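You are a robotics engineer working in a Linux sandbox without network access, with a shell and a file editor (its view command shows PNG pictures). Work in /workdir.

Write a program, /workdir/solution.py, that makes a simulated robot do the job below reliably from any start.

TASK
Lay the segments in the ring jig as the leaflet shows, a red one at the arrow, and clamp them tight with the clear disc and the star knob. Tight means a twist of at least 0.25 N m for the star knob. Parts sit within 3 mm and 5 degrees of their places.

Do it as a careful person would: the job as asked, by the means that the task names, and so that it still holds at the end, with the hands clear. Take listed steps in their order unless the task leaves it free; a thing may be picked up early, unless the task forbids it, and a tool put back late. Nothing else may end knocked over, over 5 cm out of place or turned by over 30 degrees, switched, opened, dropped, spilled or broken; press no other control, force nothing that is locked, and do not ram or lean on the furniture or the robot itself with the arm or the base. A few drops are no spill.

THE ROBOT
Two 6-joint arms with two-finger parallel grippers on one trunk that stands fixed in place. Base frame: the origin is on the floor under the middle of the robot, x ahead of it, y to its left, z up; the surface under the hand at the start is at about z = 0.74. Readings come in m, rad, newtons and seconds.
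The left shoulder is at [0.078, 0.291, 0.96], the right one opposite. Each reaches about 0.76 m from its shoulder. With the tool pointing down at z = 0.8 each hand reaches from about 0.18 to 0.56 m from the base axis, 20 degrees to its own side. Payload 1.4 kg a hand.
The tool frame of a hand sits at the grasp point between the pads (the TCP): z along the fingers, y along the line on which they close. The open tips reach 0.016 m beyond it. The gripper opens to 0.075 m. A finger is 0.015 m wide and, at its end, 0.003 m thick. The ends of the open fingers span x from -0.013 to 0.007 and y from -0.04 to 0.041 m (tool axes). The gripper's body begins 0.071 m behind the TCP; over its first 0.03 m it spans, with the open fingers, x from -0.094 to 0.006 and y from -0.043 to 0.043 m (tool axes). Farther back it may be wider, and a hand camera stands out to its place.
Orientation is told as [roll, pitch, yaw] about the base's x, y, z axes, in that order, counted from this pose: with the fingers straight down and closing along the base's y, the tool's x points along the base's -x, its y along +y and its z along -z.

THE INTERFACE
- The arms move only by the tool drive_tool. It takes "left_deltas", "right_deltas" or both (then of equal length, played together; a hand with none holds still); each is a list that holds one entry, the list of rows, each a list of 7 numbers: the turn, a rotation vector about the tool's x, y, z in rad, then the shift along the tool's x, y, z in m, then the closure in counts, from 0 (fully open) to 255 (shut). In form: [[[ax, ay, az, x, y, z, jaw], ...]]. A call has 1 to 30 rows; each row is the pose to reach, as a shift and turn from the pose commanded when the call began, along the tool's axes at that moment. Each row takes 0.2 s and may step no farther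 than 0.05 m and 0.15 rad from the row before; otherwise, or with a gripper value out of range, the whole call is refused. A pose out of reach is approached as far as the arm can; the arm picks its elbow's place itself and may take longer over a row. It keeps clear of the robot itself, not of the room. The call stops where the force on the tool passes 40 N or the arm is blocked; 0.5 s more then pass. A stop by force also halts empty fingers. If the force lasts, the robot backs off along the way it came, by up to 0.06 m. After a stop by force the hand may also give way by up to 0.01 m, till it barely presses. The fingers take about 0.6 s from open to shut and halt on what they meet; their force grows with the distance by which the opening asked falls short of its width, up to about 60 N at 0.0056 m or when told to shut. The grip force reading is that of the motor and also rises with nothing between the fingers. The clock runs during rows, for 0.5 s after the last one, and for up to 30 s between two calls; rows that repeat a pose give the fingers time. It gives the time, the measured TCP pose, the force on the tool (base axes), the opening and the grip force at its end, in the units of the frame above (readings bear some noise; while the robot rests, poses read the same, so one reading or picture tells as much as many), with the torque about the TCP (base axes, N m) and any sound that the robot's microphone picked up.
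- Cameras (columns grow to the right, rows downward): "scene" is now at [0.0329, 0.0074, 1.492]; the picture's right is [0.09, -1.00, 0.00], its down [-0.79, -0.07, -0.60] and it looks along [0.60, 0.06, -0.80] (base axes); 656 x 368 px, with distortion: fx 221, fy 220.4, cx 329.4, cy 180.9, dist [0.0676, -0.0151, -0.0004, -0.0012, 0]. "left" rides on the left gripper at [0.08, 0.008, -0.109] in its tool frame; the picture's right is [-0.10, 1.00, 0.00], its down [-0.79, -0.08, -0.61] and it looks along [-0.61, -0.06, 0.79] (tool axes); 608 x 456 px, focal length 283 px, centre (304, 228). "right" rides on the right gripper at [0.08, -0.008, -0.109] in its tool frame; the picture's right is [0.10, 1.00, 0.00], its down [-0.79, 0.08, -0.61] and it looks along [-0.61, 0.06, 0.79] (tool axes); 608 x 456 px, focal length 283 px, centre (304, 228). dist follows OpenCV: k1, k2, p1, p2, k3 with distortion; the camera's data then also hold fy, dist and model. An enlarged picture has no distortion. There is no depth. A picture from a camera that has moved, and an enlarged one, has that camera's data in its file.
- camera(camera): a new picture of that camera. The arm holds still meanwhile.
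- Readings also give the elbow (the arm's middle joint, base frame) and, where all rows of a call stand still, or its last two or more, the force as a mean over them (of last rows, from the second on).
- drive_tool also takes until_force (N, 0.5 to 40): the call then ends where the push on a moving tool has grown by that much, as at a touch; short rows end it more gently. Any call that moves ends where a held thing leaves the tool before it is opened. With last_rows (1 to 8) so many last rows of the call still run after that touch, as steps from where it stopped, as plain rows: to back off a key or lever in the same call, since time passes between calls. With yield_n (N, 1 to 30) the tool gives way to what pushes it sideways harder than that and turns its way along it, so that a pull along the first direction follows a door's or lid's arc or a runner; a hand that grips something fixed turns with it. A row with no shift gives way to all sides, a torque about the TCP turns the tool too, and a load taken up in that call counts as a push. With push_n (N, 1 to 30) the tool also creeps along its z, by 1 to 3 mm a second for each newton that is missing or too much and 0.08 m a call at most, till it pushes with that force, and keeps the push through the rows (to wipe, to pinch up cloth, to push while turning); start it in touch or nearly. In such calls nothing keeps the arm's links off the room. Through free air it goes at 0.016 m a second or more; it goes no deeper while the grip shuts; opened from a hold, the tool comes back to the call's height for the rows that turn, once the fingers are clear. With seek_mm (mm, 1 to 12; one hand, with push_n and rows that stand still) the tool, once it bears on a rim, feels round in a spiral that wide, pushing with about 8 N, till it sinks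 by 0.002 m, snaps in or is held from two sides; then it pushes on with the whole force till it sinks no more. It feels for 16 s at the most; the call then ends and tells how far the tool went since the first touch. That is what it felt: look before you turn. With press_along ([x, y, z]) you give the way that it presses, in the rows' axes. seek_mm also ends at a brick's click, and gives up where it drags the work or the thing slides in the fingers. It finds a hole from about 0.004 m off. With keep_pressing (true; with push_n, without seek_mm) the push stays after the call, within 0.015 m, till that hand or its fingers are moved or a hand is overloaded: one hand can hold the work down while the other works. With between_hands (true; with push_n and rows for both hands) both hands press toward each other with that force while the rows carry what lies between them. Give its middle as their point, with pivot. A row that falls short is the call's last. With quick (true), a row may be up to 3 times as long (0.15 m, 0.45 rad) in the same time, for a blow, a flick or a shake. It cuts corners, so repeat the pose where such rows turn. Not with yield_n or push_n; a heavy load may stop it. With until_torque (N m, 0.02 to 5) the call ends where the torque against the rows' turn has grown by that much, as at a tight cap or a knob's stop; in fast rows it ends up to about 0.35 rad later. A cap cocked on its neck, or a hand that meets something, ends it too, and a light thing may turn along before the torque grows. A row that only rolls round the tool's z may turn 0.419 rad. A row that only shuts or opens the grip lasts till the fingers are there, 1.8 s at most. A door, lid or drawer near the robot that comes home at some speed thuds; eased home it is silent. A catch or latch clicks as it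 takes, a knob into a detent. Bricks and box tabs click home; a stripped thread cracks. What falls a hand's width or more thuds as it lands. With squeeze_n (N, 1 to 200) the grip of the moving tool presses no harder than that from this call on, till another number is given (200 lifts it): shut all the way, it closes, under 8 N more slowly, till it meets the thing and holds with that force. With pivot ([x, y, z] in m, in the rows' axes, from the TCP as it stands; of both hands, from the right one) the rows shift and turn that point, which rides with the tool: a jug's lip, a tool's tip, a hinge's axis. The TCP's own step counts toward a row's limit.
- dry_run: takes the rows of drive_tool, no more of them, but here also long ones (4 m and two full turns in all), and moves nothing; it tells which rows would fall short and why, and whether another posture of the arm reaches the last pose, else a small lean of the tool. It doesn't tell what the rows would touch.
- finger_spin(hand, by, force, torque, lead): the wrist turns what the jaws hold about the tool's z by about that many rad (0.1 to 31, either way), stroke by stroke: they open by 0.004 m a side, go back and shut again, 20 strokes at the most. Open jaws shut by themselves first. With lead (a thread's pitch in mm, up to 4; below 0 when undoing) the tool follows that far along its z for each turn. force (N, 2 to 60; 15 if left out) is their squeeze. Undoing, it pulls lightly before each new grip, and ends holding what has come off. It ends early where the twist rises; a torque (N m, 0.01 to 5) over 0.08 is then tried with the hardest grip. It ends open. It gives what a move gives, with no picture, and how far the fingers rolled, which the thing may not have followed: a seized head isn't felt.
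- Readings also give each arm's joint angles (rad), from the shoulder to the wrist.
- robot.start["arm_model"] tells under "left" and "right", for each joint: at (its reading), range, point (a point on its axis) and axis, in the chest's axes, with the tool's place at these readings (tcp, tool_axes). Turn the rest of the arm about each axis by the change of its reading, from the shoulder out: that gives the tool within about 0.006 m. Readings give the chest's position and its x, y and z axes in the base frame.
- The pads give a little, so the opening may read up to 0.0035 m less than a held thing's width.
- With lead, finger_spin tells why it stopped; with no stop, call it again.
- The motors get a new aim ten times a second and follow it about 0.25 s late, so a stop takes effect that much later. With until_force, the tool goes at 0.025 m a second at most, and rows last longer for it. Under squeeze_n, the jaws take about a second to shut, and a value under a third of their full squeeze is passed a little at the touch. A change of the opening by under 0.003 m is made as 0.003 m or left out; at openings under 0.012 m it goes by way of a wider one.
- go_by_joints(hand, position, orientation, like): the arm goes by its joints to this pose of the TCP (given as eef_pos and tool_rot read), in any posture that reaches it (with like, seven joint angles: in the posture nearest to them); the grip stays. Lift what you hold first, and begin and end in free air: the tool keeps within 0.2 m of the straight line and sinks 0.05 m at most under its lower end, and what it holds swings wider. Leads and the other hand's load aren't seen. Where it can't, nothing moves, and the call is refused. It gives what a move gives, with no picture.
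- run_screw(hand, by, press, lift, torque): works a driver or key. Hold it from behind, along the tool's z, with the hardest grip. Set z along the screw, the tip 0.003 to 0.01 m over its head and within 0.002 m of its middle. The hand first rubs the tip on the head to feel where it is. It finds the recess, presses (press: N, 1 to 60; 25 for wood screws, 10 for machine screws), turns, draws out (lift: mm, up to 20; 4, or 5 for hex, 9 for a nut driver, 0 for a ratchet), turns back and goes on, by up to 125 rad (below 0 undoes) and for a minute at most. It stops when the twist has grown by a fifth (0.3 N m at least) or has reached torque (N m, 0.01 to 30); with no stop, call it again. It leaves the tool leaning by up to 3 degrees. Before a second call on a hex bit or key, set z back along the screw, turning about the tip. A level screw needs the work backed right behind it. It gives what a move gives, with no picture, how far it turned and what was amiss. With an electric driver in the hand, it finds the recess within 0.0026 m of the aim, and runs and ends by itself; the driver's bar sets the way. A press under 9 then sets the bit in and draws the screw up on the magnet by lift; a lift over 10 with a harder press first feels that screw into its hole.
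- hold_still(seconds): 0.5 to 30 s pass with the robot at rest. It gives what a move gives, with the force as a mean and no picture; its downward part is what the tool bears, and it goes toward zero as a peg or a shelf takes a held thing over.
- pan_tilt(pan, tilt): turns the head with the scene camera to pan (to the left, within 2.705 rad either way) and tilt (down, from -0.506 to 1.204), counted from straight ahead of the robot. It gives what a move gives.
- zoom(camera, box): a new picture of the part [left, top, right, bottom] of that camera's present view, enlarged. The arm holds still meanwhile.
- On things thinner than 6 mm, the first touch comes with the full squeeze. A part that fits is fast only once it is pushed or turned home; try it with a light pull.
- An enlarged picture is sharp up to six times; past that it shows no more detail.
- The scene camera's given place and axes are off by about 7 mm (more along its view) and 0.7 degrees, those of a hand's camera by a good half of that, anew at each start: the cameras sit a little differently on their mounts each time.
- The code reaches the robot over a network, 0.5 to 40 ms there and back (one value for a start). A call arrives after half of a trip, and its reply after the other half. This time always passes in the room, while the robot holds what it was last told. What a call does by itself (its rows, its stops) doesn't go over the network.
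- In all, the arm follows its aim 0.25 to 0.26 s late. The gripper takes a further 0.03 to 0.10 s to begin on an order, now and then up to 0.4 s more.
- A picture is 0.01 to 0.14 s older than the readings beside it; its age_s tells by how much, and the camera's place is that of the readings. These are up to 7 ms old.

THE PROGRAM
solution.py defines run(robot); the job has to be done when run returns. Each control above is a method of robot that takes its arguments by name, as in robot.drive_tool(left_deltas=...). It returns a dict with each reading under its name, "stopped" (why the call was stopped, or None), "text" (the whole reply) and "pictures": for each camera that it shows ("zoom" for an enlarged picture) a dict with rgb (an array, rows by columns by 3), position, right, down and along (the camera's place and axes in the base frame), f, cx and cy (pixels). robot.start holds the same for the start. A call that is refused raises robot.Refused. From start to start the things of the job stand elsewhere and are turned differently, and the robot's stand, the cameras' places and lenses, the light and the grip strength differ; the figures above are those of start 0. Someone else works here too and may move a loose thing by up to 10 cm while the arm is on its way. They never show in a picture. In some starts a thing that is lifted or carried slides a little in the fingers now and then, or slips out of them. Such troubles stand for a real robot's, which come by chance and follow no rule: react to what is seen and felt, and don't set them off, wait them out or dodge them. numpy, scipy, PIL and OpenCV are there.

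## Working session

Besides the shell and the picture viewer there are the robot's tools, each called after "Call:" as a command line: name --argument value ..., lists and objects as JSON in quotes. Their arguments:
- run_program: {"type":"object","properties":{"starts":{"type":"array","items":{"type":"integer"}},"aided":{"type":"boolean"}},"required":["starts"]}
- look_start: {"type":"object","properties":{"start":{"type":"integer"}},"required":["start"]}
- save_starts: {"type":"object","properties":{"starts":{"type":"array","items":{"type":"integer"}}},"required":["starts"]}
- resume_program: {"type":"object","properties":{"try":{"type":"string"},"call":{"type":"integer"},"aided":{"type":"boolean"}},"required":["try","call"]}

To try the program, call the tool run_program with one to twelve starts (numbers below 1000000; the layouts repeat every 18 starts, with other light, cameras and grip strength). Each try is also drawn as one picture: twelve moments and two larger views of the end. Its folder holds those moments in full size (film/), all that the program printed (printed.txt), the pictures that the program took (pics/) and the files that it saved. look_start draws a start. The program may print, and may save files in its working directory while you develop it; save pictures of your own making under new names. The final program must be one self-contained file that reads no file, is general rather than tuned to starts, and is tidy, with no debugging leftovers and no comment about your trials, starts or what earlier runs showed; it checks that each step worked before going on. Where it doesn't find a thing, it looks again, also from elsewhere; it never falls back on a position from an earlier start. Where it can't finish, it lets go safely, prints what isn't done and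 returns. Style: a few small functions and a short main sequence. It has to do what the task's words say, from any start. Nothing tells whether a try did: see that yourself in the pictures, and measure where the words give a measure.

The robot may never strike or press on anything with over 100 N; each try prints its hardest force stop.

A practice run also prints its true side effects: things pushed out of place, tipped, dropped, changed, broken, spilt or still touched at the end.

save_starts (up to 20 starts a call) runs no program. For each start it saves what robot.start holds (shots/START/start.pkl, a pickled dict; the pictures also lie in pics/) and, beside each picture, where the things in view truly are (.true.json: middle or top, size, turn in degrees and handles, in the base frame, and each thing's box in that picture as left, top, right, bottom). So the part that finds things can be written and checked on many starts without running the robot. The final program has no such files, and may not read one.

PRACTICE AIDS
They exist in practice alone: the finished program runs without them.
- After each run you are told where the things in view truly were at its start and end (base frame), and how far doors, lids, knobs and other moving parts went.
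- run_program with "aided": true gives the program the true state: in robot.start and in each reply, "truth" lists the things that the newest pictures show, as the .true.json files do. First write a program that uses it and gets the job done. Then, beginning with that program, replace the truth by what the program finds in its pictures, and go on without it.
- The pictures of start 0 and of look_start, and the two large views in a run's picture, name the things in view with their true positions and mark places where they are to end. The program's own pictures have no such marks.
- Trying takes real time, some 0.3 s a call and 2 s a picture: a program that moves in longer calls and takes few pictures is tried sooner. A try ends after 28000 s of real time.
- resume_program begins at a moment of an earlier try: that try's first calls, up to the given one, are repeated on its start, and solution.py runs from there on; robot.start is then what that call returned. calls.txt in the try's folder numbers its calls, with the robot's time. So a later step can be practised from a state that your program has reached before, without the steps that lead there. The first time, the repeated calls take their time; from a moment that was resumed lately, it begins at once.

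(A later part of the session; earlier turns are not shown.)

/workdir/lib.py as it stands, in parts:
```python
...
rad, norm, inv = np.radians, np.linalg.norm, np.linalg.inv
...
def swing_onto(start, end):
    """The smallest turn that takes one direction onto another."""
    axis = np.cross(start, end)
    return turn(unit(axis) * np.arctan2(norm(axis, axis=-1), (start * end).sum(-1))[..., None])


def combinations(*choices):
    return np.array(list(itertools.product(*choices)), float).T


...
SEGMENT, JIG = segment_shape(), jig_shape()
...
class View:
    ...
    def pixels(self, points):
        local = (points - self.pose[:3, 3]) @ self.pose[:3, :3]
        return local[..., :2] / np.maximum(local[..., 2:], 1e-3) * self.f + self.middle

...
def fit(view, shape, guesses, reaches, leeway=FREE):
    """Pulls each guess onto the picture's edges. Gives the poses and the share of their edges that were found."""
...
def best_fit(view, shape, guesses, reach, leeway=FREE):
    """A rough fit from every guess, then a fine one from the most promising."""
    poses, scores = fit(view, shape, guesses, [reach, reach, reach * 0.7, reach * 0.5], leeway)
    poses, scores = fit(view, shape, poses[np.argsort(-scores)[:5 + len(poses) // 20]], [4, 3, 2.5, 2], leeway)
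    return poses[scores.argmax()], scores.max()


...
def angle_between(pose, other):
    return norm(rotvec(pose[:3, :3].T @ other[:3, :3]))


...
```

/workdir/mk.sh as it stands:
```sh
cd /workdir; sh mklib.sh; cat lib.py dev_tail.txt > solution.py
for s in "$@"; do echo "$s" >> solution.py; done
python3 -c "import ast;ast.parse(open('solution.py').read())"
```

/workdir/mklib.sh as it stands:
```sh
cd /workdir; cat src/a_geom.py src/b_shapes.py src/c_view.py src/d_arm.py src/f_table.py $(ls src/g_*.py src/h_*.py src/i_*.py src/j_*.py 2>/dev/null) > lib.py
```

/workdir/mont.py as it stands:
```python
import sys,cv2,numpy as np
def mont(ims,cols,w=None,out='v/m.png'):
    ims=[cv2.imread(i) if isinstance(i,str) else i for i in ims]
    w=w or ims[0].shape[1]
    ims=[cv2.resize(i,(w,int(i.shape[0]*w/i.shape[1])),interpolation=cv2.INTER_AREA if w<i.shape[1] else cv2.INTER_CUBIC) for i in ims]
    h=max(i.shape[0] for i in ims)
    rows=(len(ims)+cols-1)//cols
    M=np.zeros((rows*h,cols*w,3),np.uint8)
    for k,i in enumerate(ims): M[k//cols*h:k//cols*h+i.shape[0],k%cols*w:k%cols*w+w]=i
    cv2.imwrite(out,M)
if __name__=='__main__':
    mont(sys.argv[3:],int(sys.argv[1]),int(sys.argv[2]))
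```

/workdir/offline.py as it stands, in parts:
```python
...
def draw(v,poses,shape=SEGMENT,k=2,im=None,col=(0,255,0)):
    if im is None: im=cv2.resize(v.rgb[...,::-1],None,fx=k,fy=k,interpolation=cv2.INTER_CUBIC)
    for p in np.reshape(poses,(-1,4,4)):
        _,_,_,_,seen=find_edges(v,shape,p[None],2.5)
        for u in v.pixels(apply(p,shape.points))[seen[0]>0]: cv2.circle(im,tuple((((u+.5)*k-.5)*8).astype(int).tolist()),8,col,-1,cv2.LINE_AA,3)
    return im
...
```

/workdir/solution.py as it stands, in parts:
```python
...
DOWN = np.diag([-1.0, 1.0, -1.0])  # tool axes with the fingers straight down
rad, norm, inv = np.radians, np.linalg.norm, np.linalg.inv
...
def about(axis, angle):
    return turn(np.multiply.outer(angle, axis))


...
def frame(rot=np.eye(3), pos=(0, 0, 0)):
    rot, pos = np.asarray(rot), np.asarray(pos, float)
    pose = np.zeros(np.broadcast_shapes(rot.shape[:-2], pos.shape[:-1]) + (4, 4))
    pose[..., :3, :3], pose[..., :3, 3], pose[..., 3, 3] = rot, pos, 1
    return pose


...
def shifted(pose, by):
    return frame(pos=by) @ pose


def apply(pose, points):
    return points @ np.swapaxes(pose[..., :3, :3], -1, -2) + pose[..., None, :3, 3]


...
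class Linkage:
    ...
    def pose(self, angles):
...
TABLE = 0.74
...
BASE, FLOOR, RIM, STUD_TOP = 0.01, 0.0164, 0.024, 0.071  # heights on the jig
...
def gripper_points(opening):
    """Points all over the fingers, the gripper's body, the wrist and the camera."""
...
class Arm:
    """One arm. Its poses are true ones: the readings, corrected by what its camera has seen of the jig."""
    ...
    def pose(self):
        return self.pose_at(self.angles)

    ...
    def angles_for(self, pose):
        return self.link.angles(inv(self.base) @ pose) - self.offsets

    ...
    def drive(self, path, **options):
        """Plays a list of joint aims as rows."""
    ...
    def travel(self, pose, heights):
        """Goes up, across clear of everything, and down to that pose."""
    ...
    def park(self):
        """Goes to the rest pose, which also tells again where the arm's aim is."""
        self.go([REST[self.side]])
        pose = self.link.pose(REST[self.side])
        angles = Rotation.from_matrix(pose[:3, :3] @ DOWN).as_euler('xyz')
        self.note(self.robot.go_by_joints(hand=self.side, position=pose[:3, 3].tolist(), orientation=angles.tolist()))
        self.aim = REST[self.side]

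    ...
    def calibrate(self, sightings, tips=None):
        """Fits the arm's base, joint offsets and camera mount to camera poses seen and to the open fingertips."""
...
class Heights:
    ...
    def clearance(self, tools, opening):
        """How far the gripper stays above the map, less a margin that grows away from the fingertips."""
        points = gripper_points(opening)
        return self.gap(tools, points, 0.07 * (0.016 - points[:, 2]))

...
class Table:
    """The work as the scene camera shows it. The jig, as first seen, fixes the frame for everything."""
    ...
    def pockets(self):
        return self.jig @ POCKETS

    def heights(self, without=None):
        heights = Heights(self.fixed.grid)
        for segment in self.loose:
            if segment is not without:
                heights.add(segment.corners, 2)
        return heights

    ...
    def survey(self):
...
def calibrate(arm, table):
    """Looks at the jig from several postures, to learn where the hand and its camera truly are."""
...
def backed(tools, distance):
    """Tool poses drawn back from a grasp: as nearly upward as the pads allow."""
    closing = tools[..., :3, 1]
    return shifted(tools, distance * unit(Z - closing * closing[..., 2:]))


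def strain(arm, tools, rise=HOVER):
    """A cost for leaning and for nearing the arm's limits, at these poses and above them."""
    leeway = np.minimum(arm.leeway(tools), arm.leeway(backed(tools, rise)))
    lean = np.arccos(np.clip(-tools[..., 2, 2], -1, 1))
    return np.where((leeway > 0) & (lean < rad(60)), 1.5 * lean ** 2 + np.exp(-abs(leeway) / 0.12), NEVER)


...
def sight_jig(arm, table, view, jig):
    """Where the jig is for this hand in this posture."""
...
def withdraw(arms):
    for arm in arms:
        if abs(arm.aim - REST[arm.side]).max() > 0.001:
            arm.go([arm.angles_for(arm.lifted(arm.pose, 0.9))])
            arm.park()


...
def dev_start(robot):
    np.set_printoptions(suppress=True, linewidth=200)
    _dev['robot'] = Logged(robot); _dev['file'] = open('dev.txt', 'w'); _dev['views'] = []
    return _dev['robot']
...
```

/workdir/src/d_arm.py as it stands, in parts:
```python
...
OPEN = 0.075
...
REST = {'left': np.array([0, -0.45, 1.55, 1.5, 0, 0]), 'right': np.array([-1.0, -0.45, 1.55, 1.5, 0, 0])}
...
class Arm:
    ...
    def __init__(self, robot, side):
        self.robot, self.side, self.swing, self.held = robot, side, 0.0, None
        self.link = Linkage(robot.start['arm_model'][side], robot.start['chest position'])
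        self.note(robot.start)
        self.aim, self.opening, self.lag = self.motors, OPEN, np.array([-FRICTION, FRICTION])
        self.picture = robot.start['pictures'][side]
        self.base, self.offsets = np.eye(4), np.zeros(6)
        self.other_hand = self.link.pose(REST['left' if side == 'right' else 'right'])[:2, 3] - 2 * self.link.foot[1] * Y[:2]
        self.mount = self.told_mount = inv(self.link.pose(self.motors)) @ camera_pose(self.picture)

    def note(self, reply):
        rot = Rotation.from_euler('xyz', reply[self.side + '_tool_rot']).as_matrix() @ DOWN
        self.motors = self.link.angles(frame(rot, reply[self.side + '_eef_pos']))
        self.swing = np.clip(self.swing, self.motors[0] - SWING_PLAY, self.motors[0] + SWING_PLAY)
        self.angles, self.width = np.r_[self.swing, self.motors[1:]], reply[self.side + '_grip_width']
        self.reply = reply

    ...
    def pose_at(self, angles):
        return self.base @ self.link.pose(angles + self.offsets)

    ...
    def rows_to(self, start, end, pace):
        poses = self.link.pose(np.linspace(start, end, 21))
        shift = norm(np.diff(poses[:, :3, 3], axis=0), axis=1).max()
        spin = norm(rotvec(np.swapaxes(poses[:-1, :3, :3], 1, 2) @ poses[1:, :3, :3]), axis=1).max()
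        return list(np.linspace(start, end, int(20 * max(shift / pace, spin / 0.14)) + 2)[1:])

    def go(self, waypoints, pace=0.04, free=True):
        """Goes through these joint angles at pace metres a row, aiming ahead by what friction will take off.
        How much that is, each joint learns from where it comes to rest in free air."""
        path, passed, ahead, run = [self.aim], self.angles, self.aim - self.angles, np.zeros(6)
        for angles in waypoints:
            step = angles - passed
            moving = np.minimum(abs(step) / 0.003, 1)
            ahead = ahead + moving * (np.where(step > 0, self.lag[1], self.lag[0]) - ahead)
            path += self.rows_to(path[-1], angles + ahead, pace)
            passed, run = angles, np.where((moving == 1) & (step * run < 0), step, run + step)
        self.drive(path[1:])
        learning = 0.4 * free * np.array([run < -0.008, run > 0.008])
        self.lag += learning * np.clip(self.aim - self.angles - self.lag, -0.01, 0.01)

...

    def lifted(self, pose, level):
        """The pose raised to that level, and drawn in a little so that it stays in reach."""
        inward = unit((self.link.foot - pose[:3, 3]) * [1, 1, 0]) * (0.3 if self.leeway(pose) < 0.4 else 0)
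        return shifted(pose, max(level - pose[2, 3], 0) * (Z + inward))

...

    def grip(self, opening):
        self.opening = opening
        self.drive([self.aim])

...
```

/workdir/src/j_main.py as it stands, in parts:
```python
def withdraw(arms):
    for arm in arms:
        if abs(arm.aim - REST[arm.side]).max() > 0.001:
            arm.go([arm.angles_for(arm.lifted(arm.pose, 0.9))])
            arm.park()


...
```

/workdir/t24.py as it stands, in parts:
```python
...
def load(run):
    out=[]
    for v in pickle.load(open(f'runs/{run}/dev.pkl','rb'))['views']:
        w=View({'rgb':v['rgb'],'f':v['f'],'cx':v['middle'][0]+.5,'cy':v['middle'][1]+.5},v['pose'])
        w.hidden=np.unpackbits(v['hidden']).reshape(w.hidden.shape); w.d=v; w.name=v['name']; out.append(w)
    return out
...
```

View /workdir/v/m.png

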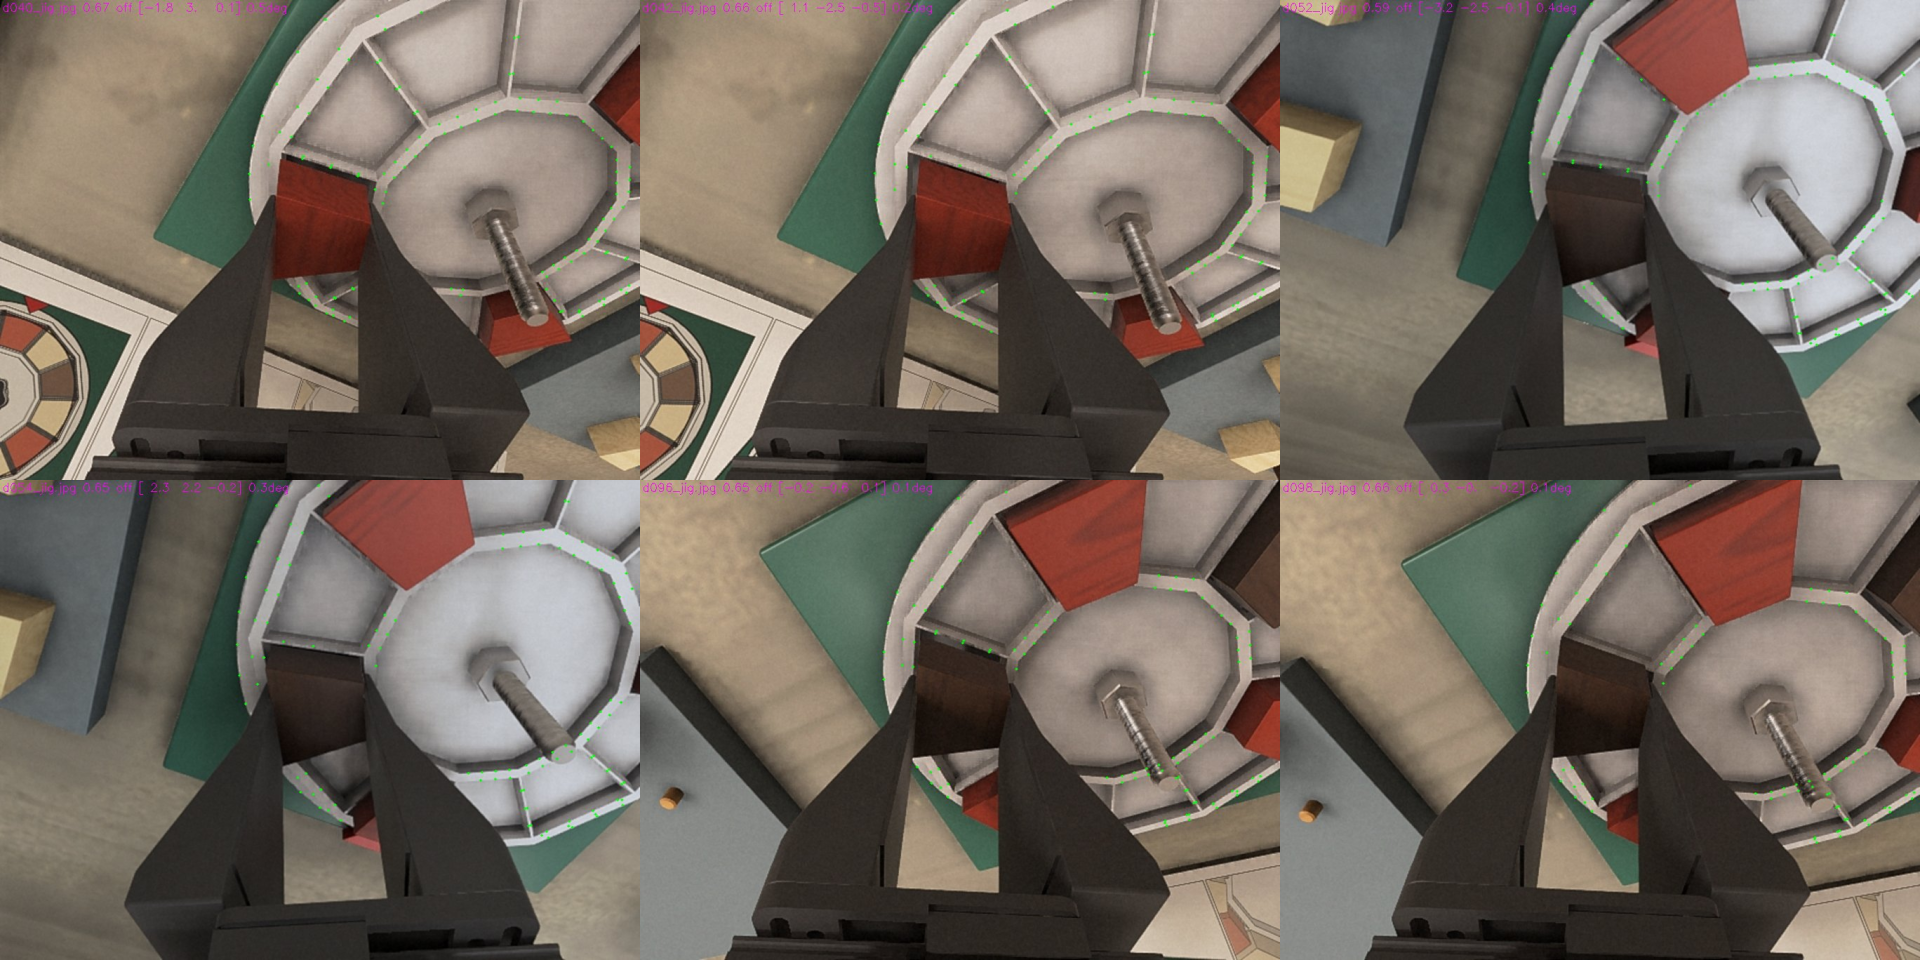

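```bash
cd /workdir && cat > exp_play.txt <<'E'
def _run(robot):
    robot = dev_start(robot)
    arms = [Arm(robot, side) for side in ('left', 'right')]
    for arm in arms: arm.park()
    table = Table(robot); table.survey()
    for arm in arms[1:]:
        calibrate(arm, table)
        arm.opening = 0.03
        g = np.array([frame(about(Z, a) @ DOWN) for a in (0, np.pi)])
        tools = shifted(table.pockets[4], 0.05 * Z) @ g
        tool = tools[strain(arm, tools, 0.03).argmin()]
        arm.travel(tool, table.fixed)
        st = {'jig': table.jig}
        def look(tag):
            v = arm.look(arm.pose[:3, 3], 0.2)
            st['jig'] = sight_jig(arm, table, v, st['jig'])
            true = arm.angles_for(table.jig @ inv(st['jig']) @ arm.pose)
            print(f'{tag:12s} aim {arm.aim[0]*1e3:6.1f} motor {arm.motors[0]*1e3:6.1f} true-motor', ((true - arm.motors) * 1e3).round(1), f'model {(arm.swing-arm.motors[0])*1e3:.1f}')
        look('travel')
        e = np.eye(6)[0]
        for rows, steps in ((1, (30, -30, 20, -20)), (4, (30, -30, 20, -20)), (12, (30, -30, 20, 3, 3, 3, -10, -4, -4, -4, -4))):
            for s in steps:
                arm.drive(list(np.linspace(arm.aim, arm.aim + e * s * 1e-3, rows + 1)[1:])); look(f'{rows} {s}')
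                if abs(s) == 30:
                    a = arm.aim; d = arm.angles_for(shifted(arm.pose, -0.02 * Z)) - arm.angles; d[[0, 4, 5]] = 0
                    arm.drive(list(np.linspace(a, a + d, 4)[1:])); look('  down')
                    arm.drive(list(np.linspace(a + d, a, 4)[1:])); look('  up')
        withdraw(arms)
E
sh mk.sh; cat exp_play.txt >> solution.py
```

```text
(no output)
```

Call:
run_program --starts '[7]' --aided true

```text
start 7: the program ran to its end; ended at 59 s after 52 calls; force stops 0; side effects: none; picture: runs/017_start7/film.png
truly, at the start (base frame, m): ring jig middle [0.48, -0.09, 0.775], turned -90.0 degrees; red wood segment middle [0.49, 0.138, 0.768], turned -96.0 degrees; pale wood segment middle [0.424, 0.266, 0.768], turned -86.0 degrees; dark wood segment middle [0.556, 0.202, 0.768], turned -90.0 degrees; pale wood segment middle [0.424, 0.074, 0.768], turned -83.0 degrees; red wood segment middle [0.424, 0.202, 0.768], turned -93.0 degrees; pale wood segment middle [0.556, 0.138, 0.768], turned -96.0 degrees; dark wood segment middle [0.49, 0.266, 0.768], turned -86.0 degrees; pale wood segment middle [0.49, 0.074, 0.768], turned -90.0 degrees; red wood segment middle [0.57, 0.06, 0.768], turned 83.0 degrees; pale wood segment middle [0.49, 0.202, 0.768], turned -93.0 degrees; dark wood segment middle [0.424, 0.138, 0.768], turned -96.0 degrees; pale wood segment middle [0.556, 0.266, 0.768], turned -86.0 degrees; press disc middle [0.432, -0.445, 0.769], turned -122.0 degrees; star knob middle [0.401, -0.292, 0.769], turned -117.0 degrees; segment board middle [0.49, 0.17, 0.749], turned -90.0 degrees
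truly, at the end (base frame, m): ring jig middle [0.48, -0.09, 0.775], turned -90.0 degrees; red wood segment middle [0.49, 0.138, 0.768], turned -96.0 degrees; pale wood segment middle [0.424, 0.266, 0.768], turned -86.0 degrees; dark wood segment middle [0.556, 0.202, 0.768], turned -90.0 degrees; pale wood segment middle [0.424, 0.074, 0.768], turned -83.0 degrees; red wood segment middle [0.424, 0.202, 0.768], turned -93.0 degrees; pale wood segment middle [0.556, 0.138, 0.768], turned -96.0 degrees; dark wood segment middle [0.49, 0.266, 0.768], turned -86.0 degrees; pale wood segment middle [0.49, 0.074, 0.768], turned -90.0 degrees; red wood segment middle [0.57, 0.06, 0.768], turned 83.0 degrees; pale wood segment middle [0.49, 0.202, 0.768], turned -93.0 degrees; dark wood segment middle [0.424, 0.138, 0.768], turned -96.0 degrees; pale wood segment middle [0.556, 0.266, 0.768], turned -86.0 degrees; press disc middle [0.432, -0.445, 0.769], turned -122.0 degrees; star knob middle [0.401, -0.292, 0.769], turned -117.0 degrees; press board middle [0.485, -0.391, 0.753], turned -94.0 degrees
Traceback (most recent call last):
  File "solution.py", line 1108, in run
    _run(robot)
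    ~~~~^^^^^^^
  File "solution.py", line 1125, in _run
    arm.travel(tool, table.fixed)
    ~~~~~~~~~~^^^^^^^^^^^^^^^^^^^
  File "solution.py", line 429, in travel
    self.go(ends)
    ~~~~~~~^^^^^^
  File "solution.py", line 393, in go
    self.drive(path[1:])
    ~~~~~~~~~~^^^^^^^^^^
  File "solution.py", line 375, in drive
    raise Trouble(f'the {self.side} arm stopped short: {hitch}')
<run_path>.Trouble: the right arm stopped short: right hand out of reach, approached as far as the arm can
Traceback (most recent call last):
  File "solution.py", line 1108, in run
    _run(robot)
    ~~~~^^^^^^^
  File "solution.py", line 1125, in _run
    arm.travel(tool, table.fixed)
    ~~~~~~~~~~^^^^^^^^^^^^^^^^^^^
  File "solution.py", line 429, in travel
    self.go(ends)
    ~~~~~~~^^^^^^
  File "solution.py", line 393, in go
    self.drive(path[1:])
    ~~~~~~~~~~^^^^^^^^^^
  File "solution.py", line 375, in drive
    raise Trouble(f'the {self.side} arm stopped short: {hitch}')
<run_path>.Trouble: the right arm stopped short: right hand out of reach, approached as far as the arm can
```

```bash
cd /workdir && python3 - <<'E'
p='src/d_arm.py'; s=open(p).read()
old=s[s.index("    def lifted(self"):s.index("    def grip(self")]
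new='''    def lifted(self, angles, level):
        """These joint angles with the arm raised at the shoulder till the tool is at that level."""
        raised = np.clip(angles + np.outer(np.arange(0, 1, 0.01), [0, -1, 0, 1, 0, 0]), self.low, self.high)
        return raised[abs(self.pose_at(raised)[:, 2, 3] - level).argmin()]

    def travel(self, pose, heights):
        """Goes up, across clear of everything, and down to that pose."""
        goal = self.angles_for(pose)
        for level in (0.87, 0.9, 0.94, 0.98):
            ends = [self.lifted(self.angles, level), self.lifted(goal, level)]
            across = self.pose_at(np.linspace(*ends, 40))
            if apply(across, gripper_points(OPEN))[..., 2].min() > TABLE + STUD_TOP + 0.035 and heights.clearance(across, OPEN).min() > 0:
                break
        else:
            ends.insert(1, np.r_[(ends[0][0] + goal[0]) / 2, REST[self.side][1:]])
        self.go(ends)
        self.go([goal], 0.025)

'''
s=s.replace(old,new)
s=s.replace("path += self.rows_to(path[-1], angles + ahead, pace)","path += self.rows_to(path[-1], np.clip(angles + ahead, self.low, self.high), pace)")
s=s.replace("        self.note(robot.start)\n","        self.low, self.high = np.maximum(self.link.low + 0.02, [-9, -9, 0.2, -9, -9, -9]), self.link.high - 0.02\n        self.note(robot.start)\n",1)
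open(p,'w').write(s)
p='src/j_main.py'; s=open(p).read()
s=s.replace("arm.go([arm.angles_for(arm.lifted(arm.pose, 0.9))])","arm.go([arm.angles_for(backed(arm.pose, 0.02)), arm.lifted(arm.angles, 0.92)])")
open(p,'w').write(s)
E
sed -i 's/table.pockets\[4\]/table.pockets[2]/' exp_play.txt; sed -i 's/        traceback.print_exc()\n//' dev_tail.txt; python3 - <<'E'
p='/workdir/dev_tail.txt'; s=open(p).read()
s=s.replace("        traceback.print_exc()\n","").replace("[-1500:]","[-900:]"); open(p,'w').write(s)
E
sh mk.sh; cat exp_play.txt >> solution.py
```

```text
(no output)
```

Call:
run_program --starts '[7]' --aided true

```text
start 7: the program ran to its end; ended at 156 s after 151 calls; force stops 0; side effects: none; picture: runs/018_start7/film.png
truly, at the start (base frame, m): ring jig middle [0.48, -0.09, 0.775], turned -90.0 degrees; red wood segment middle [0.49, 0.138, 0.768], turned -96.0 degrees; pale wood segment middle [0.424, 0.266, 0.768], turned -86.0 degrees; dark wood segment middle [0.556, 0.202, 0.768], turned -90.0 degrees; pale wood segment middle [0.424, 0.074, 0.768], turned -83.0 degrees; red wood segment middle [0.424, 0.202, 0.768], turned -93.0 degrees; pale wood segment middle [0.556, 0.138, 0.768], turned -96.0 degrees; dark wood segment middle [0.49, 0.266, 0.768], turned -86.0 degrees; pale wood segment middle [0.49, 0.074, 0.768], turned -90.0 degrees; red wood segment middle [0.57, 0.06, 0.768], turned 83.0 degrees; pale wood segment middle [0.49, 0.202, 0.768], turned -93.0 degrees; dark wood segment middle [0.424, 0.138, 0.768], turned -96.0 degrees; pale wood segment middle [0.556, 0.266, 0.768], turned -86.0 degrees; press disc middle [0.432, -0.445, 0.769], turned -122.0 degrees; star knob middle [0.401, -0.292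, 0.769], turned -117.0 degrees; segment board middle [0.49, 0.17, 0.749], turned -90.0 degrees
truly, at the end (base frame, m): ring jig middle [0.48, -0.09, 0.775], turned -90.0 degrees; red wood segment middle [0.49, 0.138, 0.768], turned -96.0 degrees; pale wood segment middle [0.424, 0.266, 0.768], turned -86.0 degrees; dark wood segment middle [0.556, 0.202, 0.768], turned -90.0 degrees; pale wood segment middle [0.424, 0.074, 0.768], turned -83.0 degrees; red wood segment middle [0.424, 0.202, 0.768], turned -93.0 degrees; pale wood segment middle [0.556, 0.138, 0.768], turned -96.0 degrees; dark wood segment middle [0.49, 0.266, 0.768], turned -86.0 degrees; pale wood segment middle [0.49, 0.074, 0.768], turned -90.0 degrees; red wood segment middle [0.57, 0.06, 0.768], turned 83.0 degrees; pale wood segment middle [0.49, 0.202, 0.768], turned -93.0 degrees; dark wood segment middle [0.424, 0.138, 0.768], turned -96.0 degrees; pale wood segment middle [0.556, 0.266, 0.768], turned -86.0 degrees; press disc middle [0.432, -0.445, 0.769], turned -122.0 degrees; star knob middle [0.401, -0.292, 0.769], turned -117.0 degrees; segment board middle [0.49, 0.17, 0.749], turned -90.0 degrees
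88.9 true-motor [ 2.7  1.2 -0.4 -4.1 -3.   0.9] model 3.0
  down       aim  286.5 motor  289.2 true-motor [ 2.   0.3 -1.  -0.6 -3.8  0. ] model 2.7
  up         aim  286.5 motor  288.4 true-motor [ 1.9  0.8  0.8 -5.3 -3.6  2.1] model 3.0
1 20         aim  306.5 motor  300.9 true-motor [-3.7  0.7  0.5 -5.  -3.2  0.2] model -3.0
1 -20        aim  286.5 motor  293.6 true-motor [ 1.8 -0.2  2.2 -4.8 -4.7 -0.3] model 3.0
4 30         aim  316.5 motor  313.2 true-motor [-3.7  1.2  0.3 -4.9 -3.9  0.2] model -3.0
  down       aim  316.5 motor  314.1 true-motor [-4.6  0.3 -0.5 -1.9 -5.1 -1.2] model -2.9
  up         aim  316.5 motor  316.6 true-motor [-3.1  0.8 -0.3 -4.5 -2.4  0.2] model -2.9
4 -30        aim  286.5 motor  291.3 true-motor [ 2.1  1.1  0.1 -3.4 -4.4 -0. ] model 2.7
  down       aim  286.5 motor  291.0 true-motor [ 1.7  0.4 -1.  -1.  -4.   1.4] model 2.9
  up         aim  286.5 motor  290.6 true-motor [ 2.3 -1.1  2.7 -6.2 -3.   0.8] model 2.9
4 20         aim  306.5 motor  303.1 true-motor [-3.6  1.8 -1.  -3.7 -3.7  0.6] model -2.6
4 -20        aim  286.5 motor  293.0 true-motor [ 1.8 -0.2  1.9 -4.6 -4.1 -0. ] model 2.5
12 30        aim  316.5 motor  312.5 true-motor [-3.4  3.  -3.7 -1.1 -3.4  0.1] model -2.7
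  down       aim  316.5 motor  314.4 true-motor [-3.9  0.  -1.1 -0.7 -4.  -0.1] model -3.0
  up         aim  316.5 motor  313.5 true-motor [-1.3  1.5 -0.8 -4.  -2.1  2. ] model -1.9
12 -30       aim  286.5 motor  291.4 true-motor [ 1.9  2.3 -2.4 -0.3 -3.   1. ] model 3.0
  down       aim  286.5 motor  289.2 true-motor [ 1.2  0.1 -1.1 -1.1 -4.5 -0. ] model 3.0
  up         aim  286.5 motor  289.5 true-motor [ 0.9  2.3 -1.2 -3.7 -4.1  0.2] model 2.5
12 20        aim  306.5 motor  306.3 true-motor [-3.7  2.4 -2.6 -0.9 -3.3  0. ] model -3.0
12 3         aim  309.5 motor  307.4 true-motor [-3.5  1.6 -0.6 -4.1 -3.2  0.3] model -3.0
12 3         aim  312.5 motor  309.5 true-motor [-3.6  1.8 -1.6 -2.  -3.   0.8] model -2.4
12 3         aim  315.5 motor  313.1 true-motor [-3.2  0.8  0.  -3.9 -2.4  1.6] model -3.0
12 -10       aim  305.5 motor  308.1 true-motor [ 1.2  0.8 -0.2 -3.1 -5.1 -0. ] model 2.1
12 -4        aim  301.5 motor  304.5 true-motor [ 2.4  0.8 -0.1 -3.4 -3.1  1.3] model 3.0
12 -4        aim  297.5 motor  300.4 true-motor [ 1.3 -0.1  1.3 -4.1 -3.6 -0.6] model 3.0
12 -4        aim  293.5 motor  297.6 true-motor [ 1.5  0.4  0.3 -4.6 -3.8  0.2] model 2.8
12 -4        aim  289.5 motor  292.5 true-motor [ 1.8 -0.   1.4 -4.2 -2.3  1.8] model 3.0
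```

```bash
cd /workdir && cat > t26.py <<'E'
from t24 import *
from offline import draw
from mont import mont
V=load(sys.argv[1]); jig=np.array(eval(sys.argv[2])); ims=[]
IN=np.array([.005,1,.005,.1,.0003,.1])
for i,v in enumerate(V[:-1]):
    if 'hold' not in v.name: continue
    tool=v.d['tool']; p=v.d['marks'][0]; first='take' in V[i-1].name
    v.pose=inv(tool)@v.pose; v.hidden[3:-3,3:-3]=0
    if first: held=inv(tool)@p
    c=held[:3,abs(held[1,:3]).argmax()]; pose=frame(swing_onto(c*np.sign(c[1]),Y)@held[:3,:3],held[:3,3]*[1,0,1])
    x, z, slew = combinations((-0.004, 0, 0.004), (-0.004, 0, 0.004), (-0.25, 0, 0.25))
    s,sc=best_fit(v,SEGMENT,frame(about(Y,slew)@pose[:3,:3],pose[:3,3]+np.c_[x,0*x,z]),8,IN)
    if first: held=s
    old=fit(v,SEGMENT,held,[])[1][0]
    e=''
    if 'jig' in V[i+1].name:
        j=V[i+1].d['marks'][0]
        ts=[t for t in v.d['truth'] if 'segment' in t['name'] and 'board' not in t['name']]
        t=min(ts,key=lambda t:norm(np.array(t['centre'])-p[:3,3])); true=(np.array(t['centre'])-jig)*[-1,-1,1]
        e=f"err new {(((inv(j)@tool@s)[:3,3]-true)*1e3).round(1)} old {(((inv(j)@tool@held)[:3,3]-true)*1e3).round(1)} z {true[2]*1e3-26:.0f}"
    print('*' if first else ' ',v.name[:4],f'{sc:.2f} {old:.2f}',((s-held)[:3,3]*1e3).round(1),f'{np.degrees(angle_between(s,held)):.1f}',e)
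    if v.name[:4] in sys.argv[3:]:
        v.rgb=(255*(v.rgb/255.)**.6).astype(np.uint8)
        k=3; im=draw(v,s,SEGMENT,k); im=draw(v,held,SEGMENT,k,im,(255,0,255)); ims.append(cv2.getRectSubPix(im,(600,600),tuple((v.pixels(s[:3,3])*k).tolist())))
if ims: mont(ims,3)
E
sh mklib.sh; python3 t26.py 016_start7 "[.48,-.09,.74]" d053 d083 d101 d134 d143 d168
```

```text
* d018 0.83 0.83 [0. 0. 0.] 0.0 
  d019 0.78 0.75 [-0.1 -0.1  0.2] 0.6 err new [-0.3  1.3  0.4] old [-0.4  1.1  0.6] z 32
  d021 0.78 0.74 [-0.1 -0.1  0.2] 0.5 err new [-0.3  0.6 -0. ] old [-0.4  0.4  0.1] z 12
  d023 0.64 0.56 [ 0.3  0.  -0.4] 0.6 err new [-0.6  0.4  0.1] old [-0.5  0.8 -0.1] z 3
* d026 0.79 0.79 [0. 0. 0.] 0.0 
  d027 0.74 0.72 [ 0.1  0.  -0.1] 0.7 err new [-1.7  1.  -0.5] old [-1.8  1.1 -0.5] z 31
  d029 0.77 0.71 [ 0.4  0.1 -0.5] 0.9 err new [-1.1  0.1  0.5] old [-1.5  0.5  0.2] z 11
  d031 0.63 0.48 [-0.7  0.2  0.7] 0.6 err new [-2.5  1.1  0. ] old [-1.5  0.8  0.4] z 0
* d034 0.75 0.75 [0. 0. 0.] 0.0 
* d036 0.79 0.79 [0. 0. 0.] 0.0 
  d037 0.81 0.72 [ 0.2 -0.1 -0.4] 1.7 err new [-1.3 -0.5 -0.5] old [-1.5 -0.7 -0.9] z 32
  d039 0.77 0.73 [ 0.4 -0.1 -0.8] 2.0 err new [-1.1 -0.5 -0.6] old [-1.5 -0.9 -1.3] z 12
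  d041 0.76 0.76 [ 0.2 -0.1 -0.2] 0.1 err new [-1.3 -0.9 -0.5] old [-1.5 -1.  -0.8] z 7
  d043 0.78 0.71 [ 0.5 -0.  -0.9] 2.0 err new [-0.5 -0.4  0.2] old [-1.  -0.7 -0.6] z 12
  d045 0.61 0.60 [ 0. -0. -0.] 0.3 err new [-1.2 -0.6 -0.8] old [-1.2 -0.6 -0.8] z 1
* d048 0.74 0.74 [0. 0. 0.] 0.0 
  d049 0.72 0.63 [-0.3 -0.1  0.3] 1.2 err new [ 0.9 -0.2 -0.7] old [ 0.6 -0.2 -0.4] z 30
  d051 0.68 0.60 [-0.2 -0.1  0.1] 1.4 err new [ 0.4  0.7 -0.6] old [ 0.3  0.7 -0.4] z 17
  d053 0.70 0.51 [ 1.6  0.5 -1.7] 3.3 err new [-1.3  0.3  1.8] old [ 0.2  0.5 -0.1] z 4
  d055 0.67 0.57 [-0.3 -0.   0.3] 1.4 err new [ 0.9  0.2 -0.5] old [ 0.7  0.1 -0.2] z 18
  d057 0.66 0.58 [-0.1  0.1  0.2] 1.5 err new [ 1.  -0.1 -0.6] old [ 0.9 -0.2 -0.4] z 7
  d059 0.68 0.57 [-0.2 -0.1  0.1] 1.4 err new [ 0.3 -0.1 -0.4] old [ 0.2 -0.1 -0.2] z 13
  d061 0.71 0.65 [-0.2 -0.   0.2] 1.4 err new [ 0.6 -0.  -0.5] old [ 0.4 -0.1 -0.3] z 7
  d063 0.65 0.57 [-0.2 -0.   0.1] 1.4 err new [ 0.3 -0.1 -0.9] old [ 0.2 -0.1 -0.8] z 14
  d065 0.69 0.47 [ 1.2  0.2 -1.2] 2.7 err new [-0.7 -0.2  0.7] old [ 0.3 -0.  -0.7] z 4
  d067 0.65 0.56 [ 1.6  0.5 -1.7] 3.5 err new [-1.3  0.   1.7] old [ 0.2  0.3 -0.1] z 11
  d069 0.67 0.55 [ 0.   0.1 -0.1] 1.4 err new [ 0.7  0.7 -0.2] old [ 0.7  0.6 -0.3] z 7
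  d071 0.74 0.62 [-0.4 -0.1  0.4] 1.2 
  d072 0.72 0.64 [-0.2 -0.1  0.2] 1.2 err new [ 0.4  0.6 -1. ] old [ 0.2  0.5 -0.8] z 34
  d074 0.65 0.55 [ 1.2  0.3 -1.2] 3.4 err new [ 0.  -0.5  0.7] old [ 1.1 -0.3 -0.7] z 13
  d076 0.73 0.61 [ 0.3  0.1 -0.4] 1.6 err new [ 0.  -0.2 -0.2] old [ 0.3 -0.2 -0.6] z 3
* d079 0.76 0.76 [0. 0. 0.] 0.0 
  d080 0.76 0.75 [-0.3  0.   0.4] 0.2 err new [-1.7  1.1 -0.4] old [-1.3  0.9 -0.2] z 29
  d082 0.70 0.66 [ 0.2 -0.2 -0.3] 0.5 err new [-1.2  0.1  0.6] old [-1.5  0.1  0.5] z 10
  d084 0.63 0.53 [-2.6  0.   3.2] 0.8 err new [-5.   2.6 -1.7] old [-1.6  0.8 -0.1] z 5
  d086 0.67 0.60 [-1.2  0.3  1.6] 0.5 err new [-4.1  1.   0.8] old [-2.2  0.2  0.8] z 8
  d088 0.60 0.55 [-1.4  0.3  2. ] 0.5 err new [  4.7 -10.6   1.3] old [  6.9 -11.6   0.9] z 10
  d090 0.69 0.67 [-0.2  0.1  0.4] 0.5 
* d092 0.76 0.76 [0. 0. 0.] 0.0 
  d093 0.68 0.66 [ 0.1 -0.1 -0. ] 0.7 err new [-1.3  0.7 -0.8] old [-1.4  0.7 -0.8] z 34
  d095 0.68 0.67 [-0.  -0.   0.1] 0.5 err new [-0.8  0.5 -1.1] old [-0.8  0.5 -1. ] z 14
  d097 0.70 0.71 [ 0. -0. -0.] 0.6 err new [-1.2  0.3 -0.6] old [-1.3  0.3 -0.7] z 7
  d099 0.66 0.60 [ 0.8 -0.5 -1.1] 0.6 err new [-0.5  0.7  0.7] old [-1.5  0.7 -0.4] z 13
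  d101 0.66 0.61 [ 1.  -0.4 -1.3] 1.1 err new [-0.2 -0.1  0.4] old [-1.3  0.1 -0.9] z 7
  d103 0.68 0.68 [-0.1 -0.1  0.2] 0.5 err new [-0.8  0.1 -0.7] old [-0.7  0.  -0.5] z 11
  d105 0.70 0.67 [ 0.2 -0.1 -0.3] 0.5 err new [-0.5  0.5 -0.5] old [-0.8  0.5 -0.8] z 7
  d107 0.68 0.66 [ 0.4 -0.3 -0.6] 0.6 err new [-0.3  0.4 -0.7] old [-0.8  0.4 -1.2] z 14
  d109 0.66 0.57 [ 1.2 -0.  -1.5] 1.7 err new [-0.2 -0.9  0.4] old [-1.3 -0.3 -1. ] z 7
  d111 0.74 0.70 [-0.1 -0.   0.1] 0.6 err new [-1.3 -0.1 -0.7] old [-1.3 -0.2 -0.7] z 11
  d113 0.71 0.65 [ 0.3 -0.3 -0.5] 0.4 err new [-0.5 -0.3 -0.3] old [-0.9 -0.4 -0.9] z 7
  d115 0.72 0.64 [-0.1  0.   0. ] 1.1 
  d116 0.66 0.66 [ 0.4 -0.4 -0.7] 0.8 err new [-0.8  0.5 -0.4] old [-1.4  0.4 -1.1] z 35
  d118 0.67 0.66 [ 0.2 -0.2 -0.3] 0.6 err new [-0.5  0.3 -0.2] old [-0.8  0.3 -0.5] z 12
  d120 0.66 0.54 [-2.6  0.1  2.7] 2.8 err new [-3.6  1.3 -3.3] old [-1.4 -0.  -0.5] z 0
* d123 0.76 0.76 [0. 0. 0.] 0.0 
* d125 0.76 0.76 [0. 0. 0.] 0.0 
  d126 0.68 0.64 [-0.2  0.   0.2] 0.9 err new [ 0.1  1.2 -0.8] old [ 0.2  1.  -0.6] z 32
  d128 0.66 0.63 [-0.  -0.   0.1] 1.0 err new [-0.5  0.8 -0.4] old [-0.5  0.7 -0.4] z 12
  d130 0.66 0.56 [ 0.5 -0.2 -0.6] 1.5 err new [0.4 0.4 0.3] old [ 0.2  0.9 -0.3] z 7
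  d132 0.69 0.63 [-0.1  0.   0.1] 1.2 err new [ 0.3  0.5 -0.7] old [ 0.4  0.4 -0.5] z 13
  d134 0.63 0.50 [ 3.5 -1.1 -4.3] 4.5 err new [ 1.2 -2.9  4.3] old [-0.   0.6 -0. ] z 0
* d137 0.67 0.67 [0. 0. 0.] 0.0 
  d138 0.65 0.58 [-0.1 -0.   0.2] 1.7 err new [-0.6 -0.2 -0.3] old [-0.5 -0.1 -0.1] z 39
  d140 0.70 0.59 [ 0.1  0.  -0.2] 1.8 err new [-0.1 -1.1  0.2] old [-0.2 -1.1  0. ] z 16
  d142 0.70 0.60 [ 0.1 -0.  -0.2] 1.7 err new [-0.2 -0.3  0.7] old [-0.3 -0.4  0.5] z 19
  d144 0.58 0.44 [ 0.7  0.  -0.1] 0.2 err new [0.5 0.3 0.4] old [ 0.1 -0.3  0.3] z 13
  d146 0.62 0.41 [-2.4  0.1  2. ] 4.9 err new [-2.1 -2.4 -1.6] old [-0.8 -0.4  0.3] z 7
  d148 0.69 0.59 [ 0.1 -0.  -0.2] 1.9 err new [-0.7 -0.1 -0.2] old [-0.7 -0.2 -0.4] z 16
  d150 0.63 0.41 [-0.8  0.   0.5] 2.6 err new [-1.  -1.  -0.9] old [-0.6 -0.3 -0.4] z 7
  d152 0.72 0.60 [ 0.  -0.  -0.2] 1.7 err new [-0.6 -0.8  0. ] old [-0.6 -0.8 -0.2] z 16
  d154 0.58 0.41 [-0.5  0.1  0.2] 2.4 err new [-0.7 -0.6 -0.3] old [-0.5 -0.1 -0.1] z 7
  d156 0.72 0.57 [ 0.  -0.  -0.3] 1.7 err new [ 0.2 -0.5 -0.6] old [ 0.2 -0.5 -0.8] z 10
  d158 0.61 0.44 [-0.4  0.1  0.1] 2.4 err new [-0.8 -1.  -0.5] old [-0.7 -0.6 -0.4] z 7
  d160 0.65 0.56 [-0.2 -0.1  0.1] 0.6 
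  d161 0.66 0.54 [-0.  -0.1 -0.1] 1.8 err new [-0.6 -0.6 -0.3] old [-0.6 -0.6 -0.4] z 34
  d163 0.57 0.43 [ 0.8  0.  -0.3] 0.4 err new [0.  0.2 0.3] old [-0.4 -0.5 -0. ] z 13
  d165 0.54 0.40 [-0.1  0.1 -0.2] 2.1 err new [-0.  -1.1  0.2] old [-0.1 -0.9 -0. ] z 7
  d167 0.69 0.59 [ 0.1 -0.1 -0.5] 0.4 err new [-0.6 -0.  -0.1] old [-0.6 -0.1 -0.7] z 12
  d169 0.60 0.43 [-0.6  0.1  0.3] 2.5 err new [-0.6 -0.8 -0.2] old [-0.4 -0.3  0.1] z 7
  d171 0.68 0.57 [ 0.2  0.  -0.4] 1.6 err new [-0.  -0.2 -0.1] old [-0.1 -0.3 -0.5] z 14
  d173 0.62 0.45 [-0.5  0.1  0.1] 2.3 err new [-0.7 -0.9  0.3] old [-0.5 -0.4  0.4] z 1
  d175 0.69 0.59 [ 0.2 -0.1 -0.6] 0.4 err new [-0.1 -0.8  0.1] old [-0.1 -0.8 -0.5] z 17
  d177 0.63 0.52 [-0.1  0.1 -0.2] 1.5 err new [-0.1 -0.5  0.3] old [-0.2 -0.4  0.1] z 7
  d179 0.71 0.59 [-0.1  0.  -0.3] 1.5 err new [-0.2 -0.7  0.2] old [-0.2 -0.7 -0.1] z 12
  d181 0.58 0.48 [-0.5  0.1  0.1] 1.9 err new [-0.4 -1.3 -0.4] old [-0.2 -0.8 -0.3] z 2
  d183 0.65 0.54 [-0.2 -0.1  0. ] 0.9 
  d184 0.68 0.58 [-0.  -0.  -0.3] 1.5 err new [-0.4 -0.7  0.5] old [-0.4 -0.7  0.3] z 28
  d186 0.70 0.61 [ 0.5  0.  -0.9] 0.9 err new [-0.5  0.3  0.8] old [-0.8 -0.1 -0. ] z 11
  d188 0.58 0.45 [-0.5  0.1  0.1] 2.0 err new [-0.1 -0.5 -0.4] old [ 0.  -0.1 -0.2] z 7
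  d190 0.72 0.60 [-0.1 -0.  -0.2] 1.4 err new [-0.1 -0.9  0.4] old [-0.  -0.8  0.2] z 12
  d192 0.61 0.48 [-0.4  0.1  0. ] 2.0 err new [-0.3 -0.9 -0.2] old [-0.2 -0.5 -0.1] z 7
  d194 0.71 0.53 [-0.1 -0.  -0.3] 1.7 err new [-0.7 -0.4  0. ] old [-0.6 -0.3 -0.3] z 12
  d196 0.59 0.43 [-0.7  0.   0.3] 2.4 err new [-0.8 -1.2 -0.2] old [-0.5 -0.6  0.1] z 7
  d198 0.71 0.55 [ 0.  -0.  -0.4] 1.7 err new [-0.1 -0.5 -0. ] old [-0.1 -0.5 -0.4] z 13
  d200 0.59 0.42 [-0.7  0.   0.2] 2.5 err new [-0.7 -0.9 -0.6] old [-0.4 -0.3 -0.4] z 7
  d202 0.73 0.57 [ 0.1 -0.  -0.5] 1.6 err new [-0.3 -0.7  0.5] old [-0.4 -0.8  0.1] z 11
  d204 0.60 0.40 [-0.6  0.1  0.1] 2.4 err new [-0.7 -0.9 -0.7] old [-0.5 -0.4 -0.6] z 2
* d207 0.67 0.67 [0. 0. 0.] 0.0 
  d208 0.64 0.54 [-0.1 -0.   0.1] 1.9 err new [-0.3 -0.9  0.1] old [-0.2 -0.8  0.1] z 32
  d210 0.63 0.49 [-0.3 -0.   0.2] 2.2 err new [-0.3 -0.5 -0.2] old [-0.1 -0.2 -0. ] z 21
  d212 0.71 0.56 [ 0.  -0.  -0.1] 1.9 err new [ 0.  -1.1  0.5] old [ 0.  -1.1  0.4] z 20
  d214 0.69 0.53 [-0.1  0.  -0.1] 2.1 err new [-0.5 -1.   0.4] old [-0.5 -1.   0.4] z 20
  d216 0.71 0.54 [-0.1 -0.   0. ] 2.1 err new [-0.7 -0.8  0.3] old [-0.6 -0.7  0.3] z 20
  d218 0.65 0.52 [-0.1  0.  -0. ] 1.9 err new [-0.5 -0.9  0.2] old [-0.5 -0.8  0.2] z 20
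  d220 0.63 0.44 [-0.6 -0.   0.5] 2.6 err new [-0.2 -0.5 -0.6] old [ 0.1 -0.1 -0.1] z 20
  d222 0.67 0.50 [-0.2  0.   0. ] 2.4 err new [-0.7 -0.8 -0. ] old [-0.6 -0.6  0. ] z 20
  d224 0.68 0.51 [-0.1 -0.  -0.1] 2.2 err new [-0.7 -0.7  0.1] old [-0.6 -0.6 -0. ] z 20
  d226 0.65 0.47 [-0.1  0.  -0.1] 2.4 err new [-0.8 -0.9  0. ] old [-0.8 -0.8 -0.1] z 20
  d228 0.64 0.41 [ 0.   0.  -0.3] 2.7 err new [-0.8 -0.6  0.1] old [-0.9 -0.6 -0.2] z 20
  d230 0.64 0.53 [-0.2 -0.   0.1] 2.8 
  d231 0.61 0.49 [ 1.2  0.6 -2. ] 2.9 err new [ 0.5 -0.4  1.3] old [-0.5 -1.1 -0.8] z 21
  d233 0.63 0.42 [-0.1  0.  -0.4] 3.1 err new [-0.6 -0.9  0.1] old [-0.6 -0.8 -0.2] z 20
  d235 0.64 0.37 [-0.1 -0.1 -0.4] 3.3 err new [-0.5 -0.4 -0.2] old [-0.4 -0.4 -0.6] z 20
  d237 0.61 0.35 [-0.6  0.1 -0.3] 5.2 err new [-0.5 -1.  -0.4] old [-0.3 -0.4 -0.7] z 20
  d239 0.65 0.38 [-0.6  0.  -0.9] 7.7 err new [-0.1 -0.8  0.1] old [ 0.3 -0.3 -0.8] z 20
```

View /workdir/v/m.png

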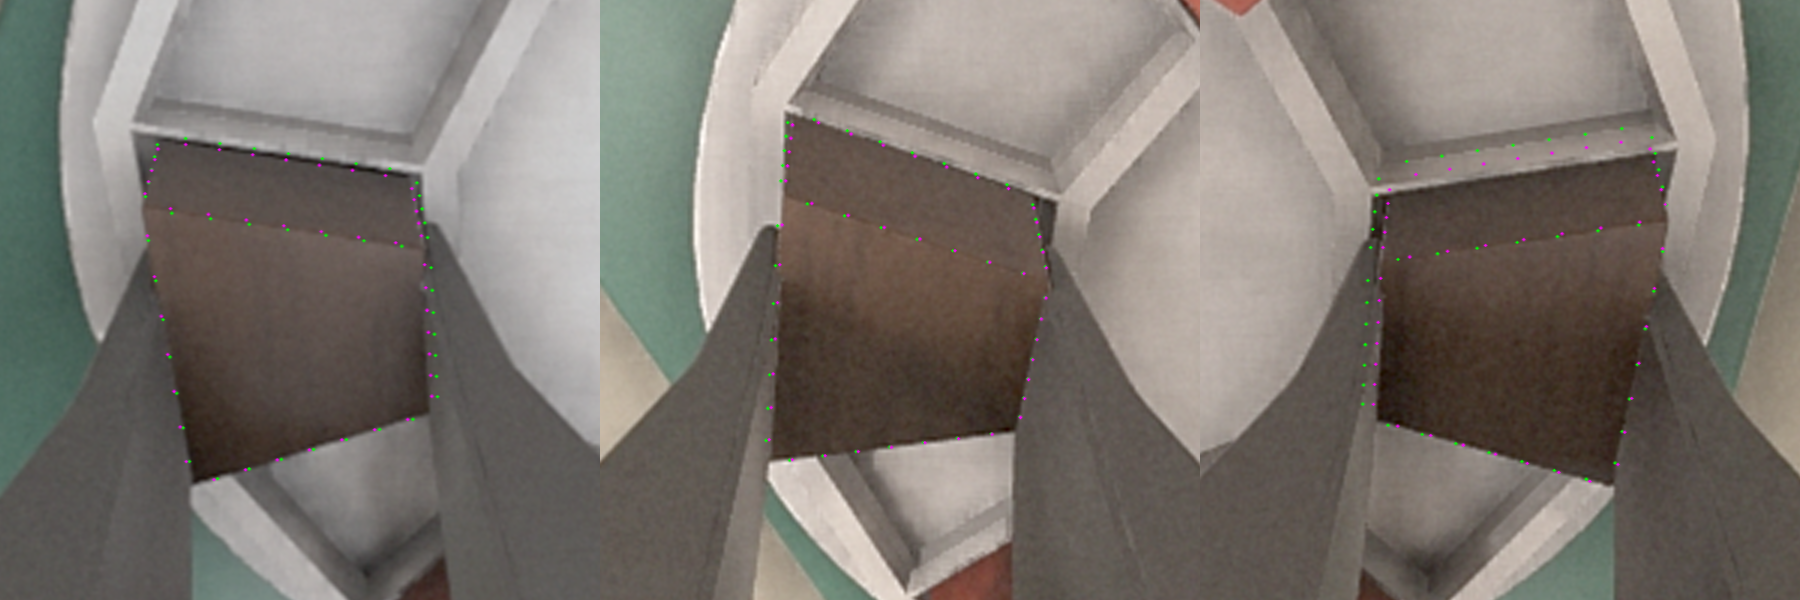

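```bash
cd /workdir && grep "survey\|move" runs/016_start7/dev.txt | grep -v hold | tail -8 | cut -c1-120; ls runs/016_start7/pics | tail -5; ls runs/016_start7/pics | wc -l; grep -n "zoom" runs/016_start7/calls.txt | grep scene | tail -12
```

```text
[487 0s] move r dark at [ 0.32  -0.007  0.75 ] cost 1.5 w 0.03 room 0.009 pocket 6 
[527 0s] survey  filled [0, 2, 4, 6, 8, 10] loose pppppp 
[527 0s] move l pale at [0.418 0.273 0.768] cost 1.0 w 0.03 room 0.009 pocket 11 
[609 0s] survey  filled [0, 2, 4, 6, 8, 10] loose ppppp 
[676 0s] survey  filled [0, 2, 4, 6, 8, 10] loose ppppp 
[745 0s] survey  filled [0, 2, 4, 6, 8, 10] loose ppppp 
[745 0s] move l pale at [0.485 0.21  0.768] cost 1.1 w 0.03 room 0.009 pocket 11 
[825 0s] survey  filled [0, 2, 4, 6, 8, 10] loose pppp 
913_zoom.png
919_zoom.json
919_zoom.png
928_zoom.json
928_zoom.png
388
```

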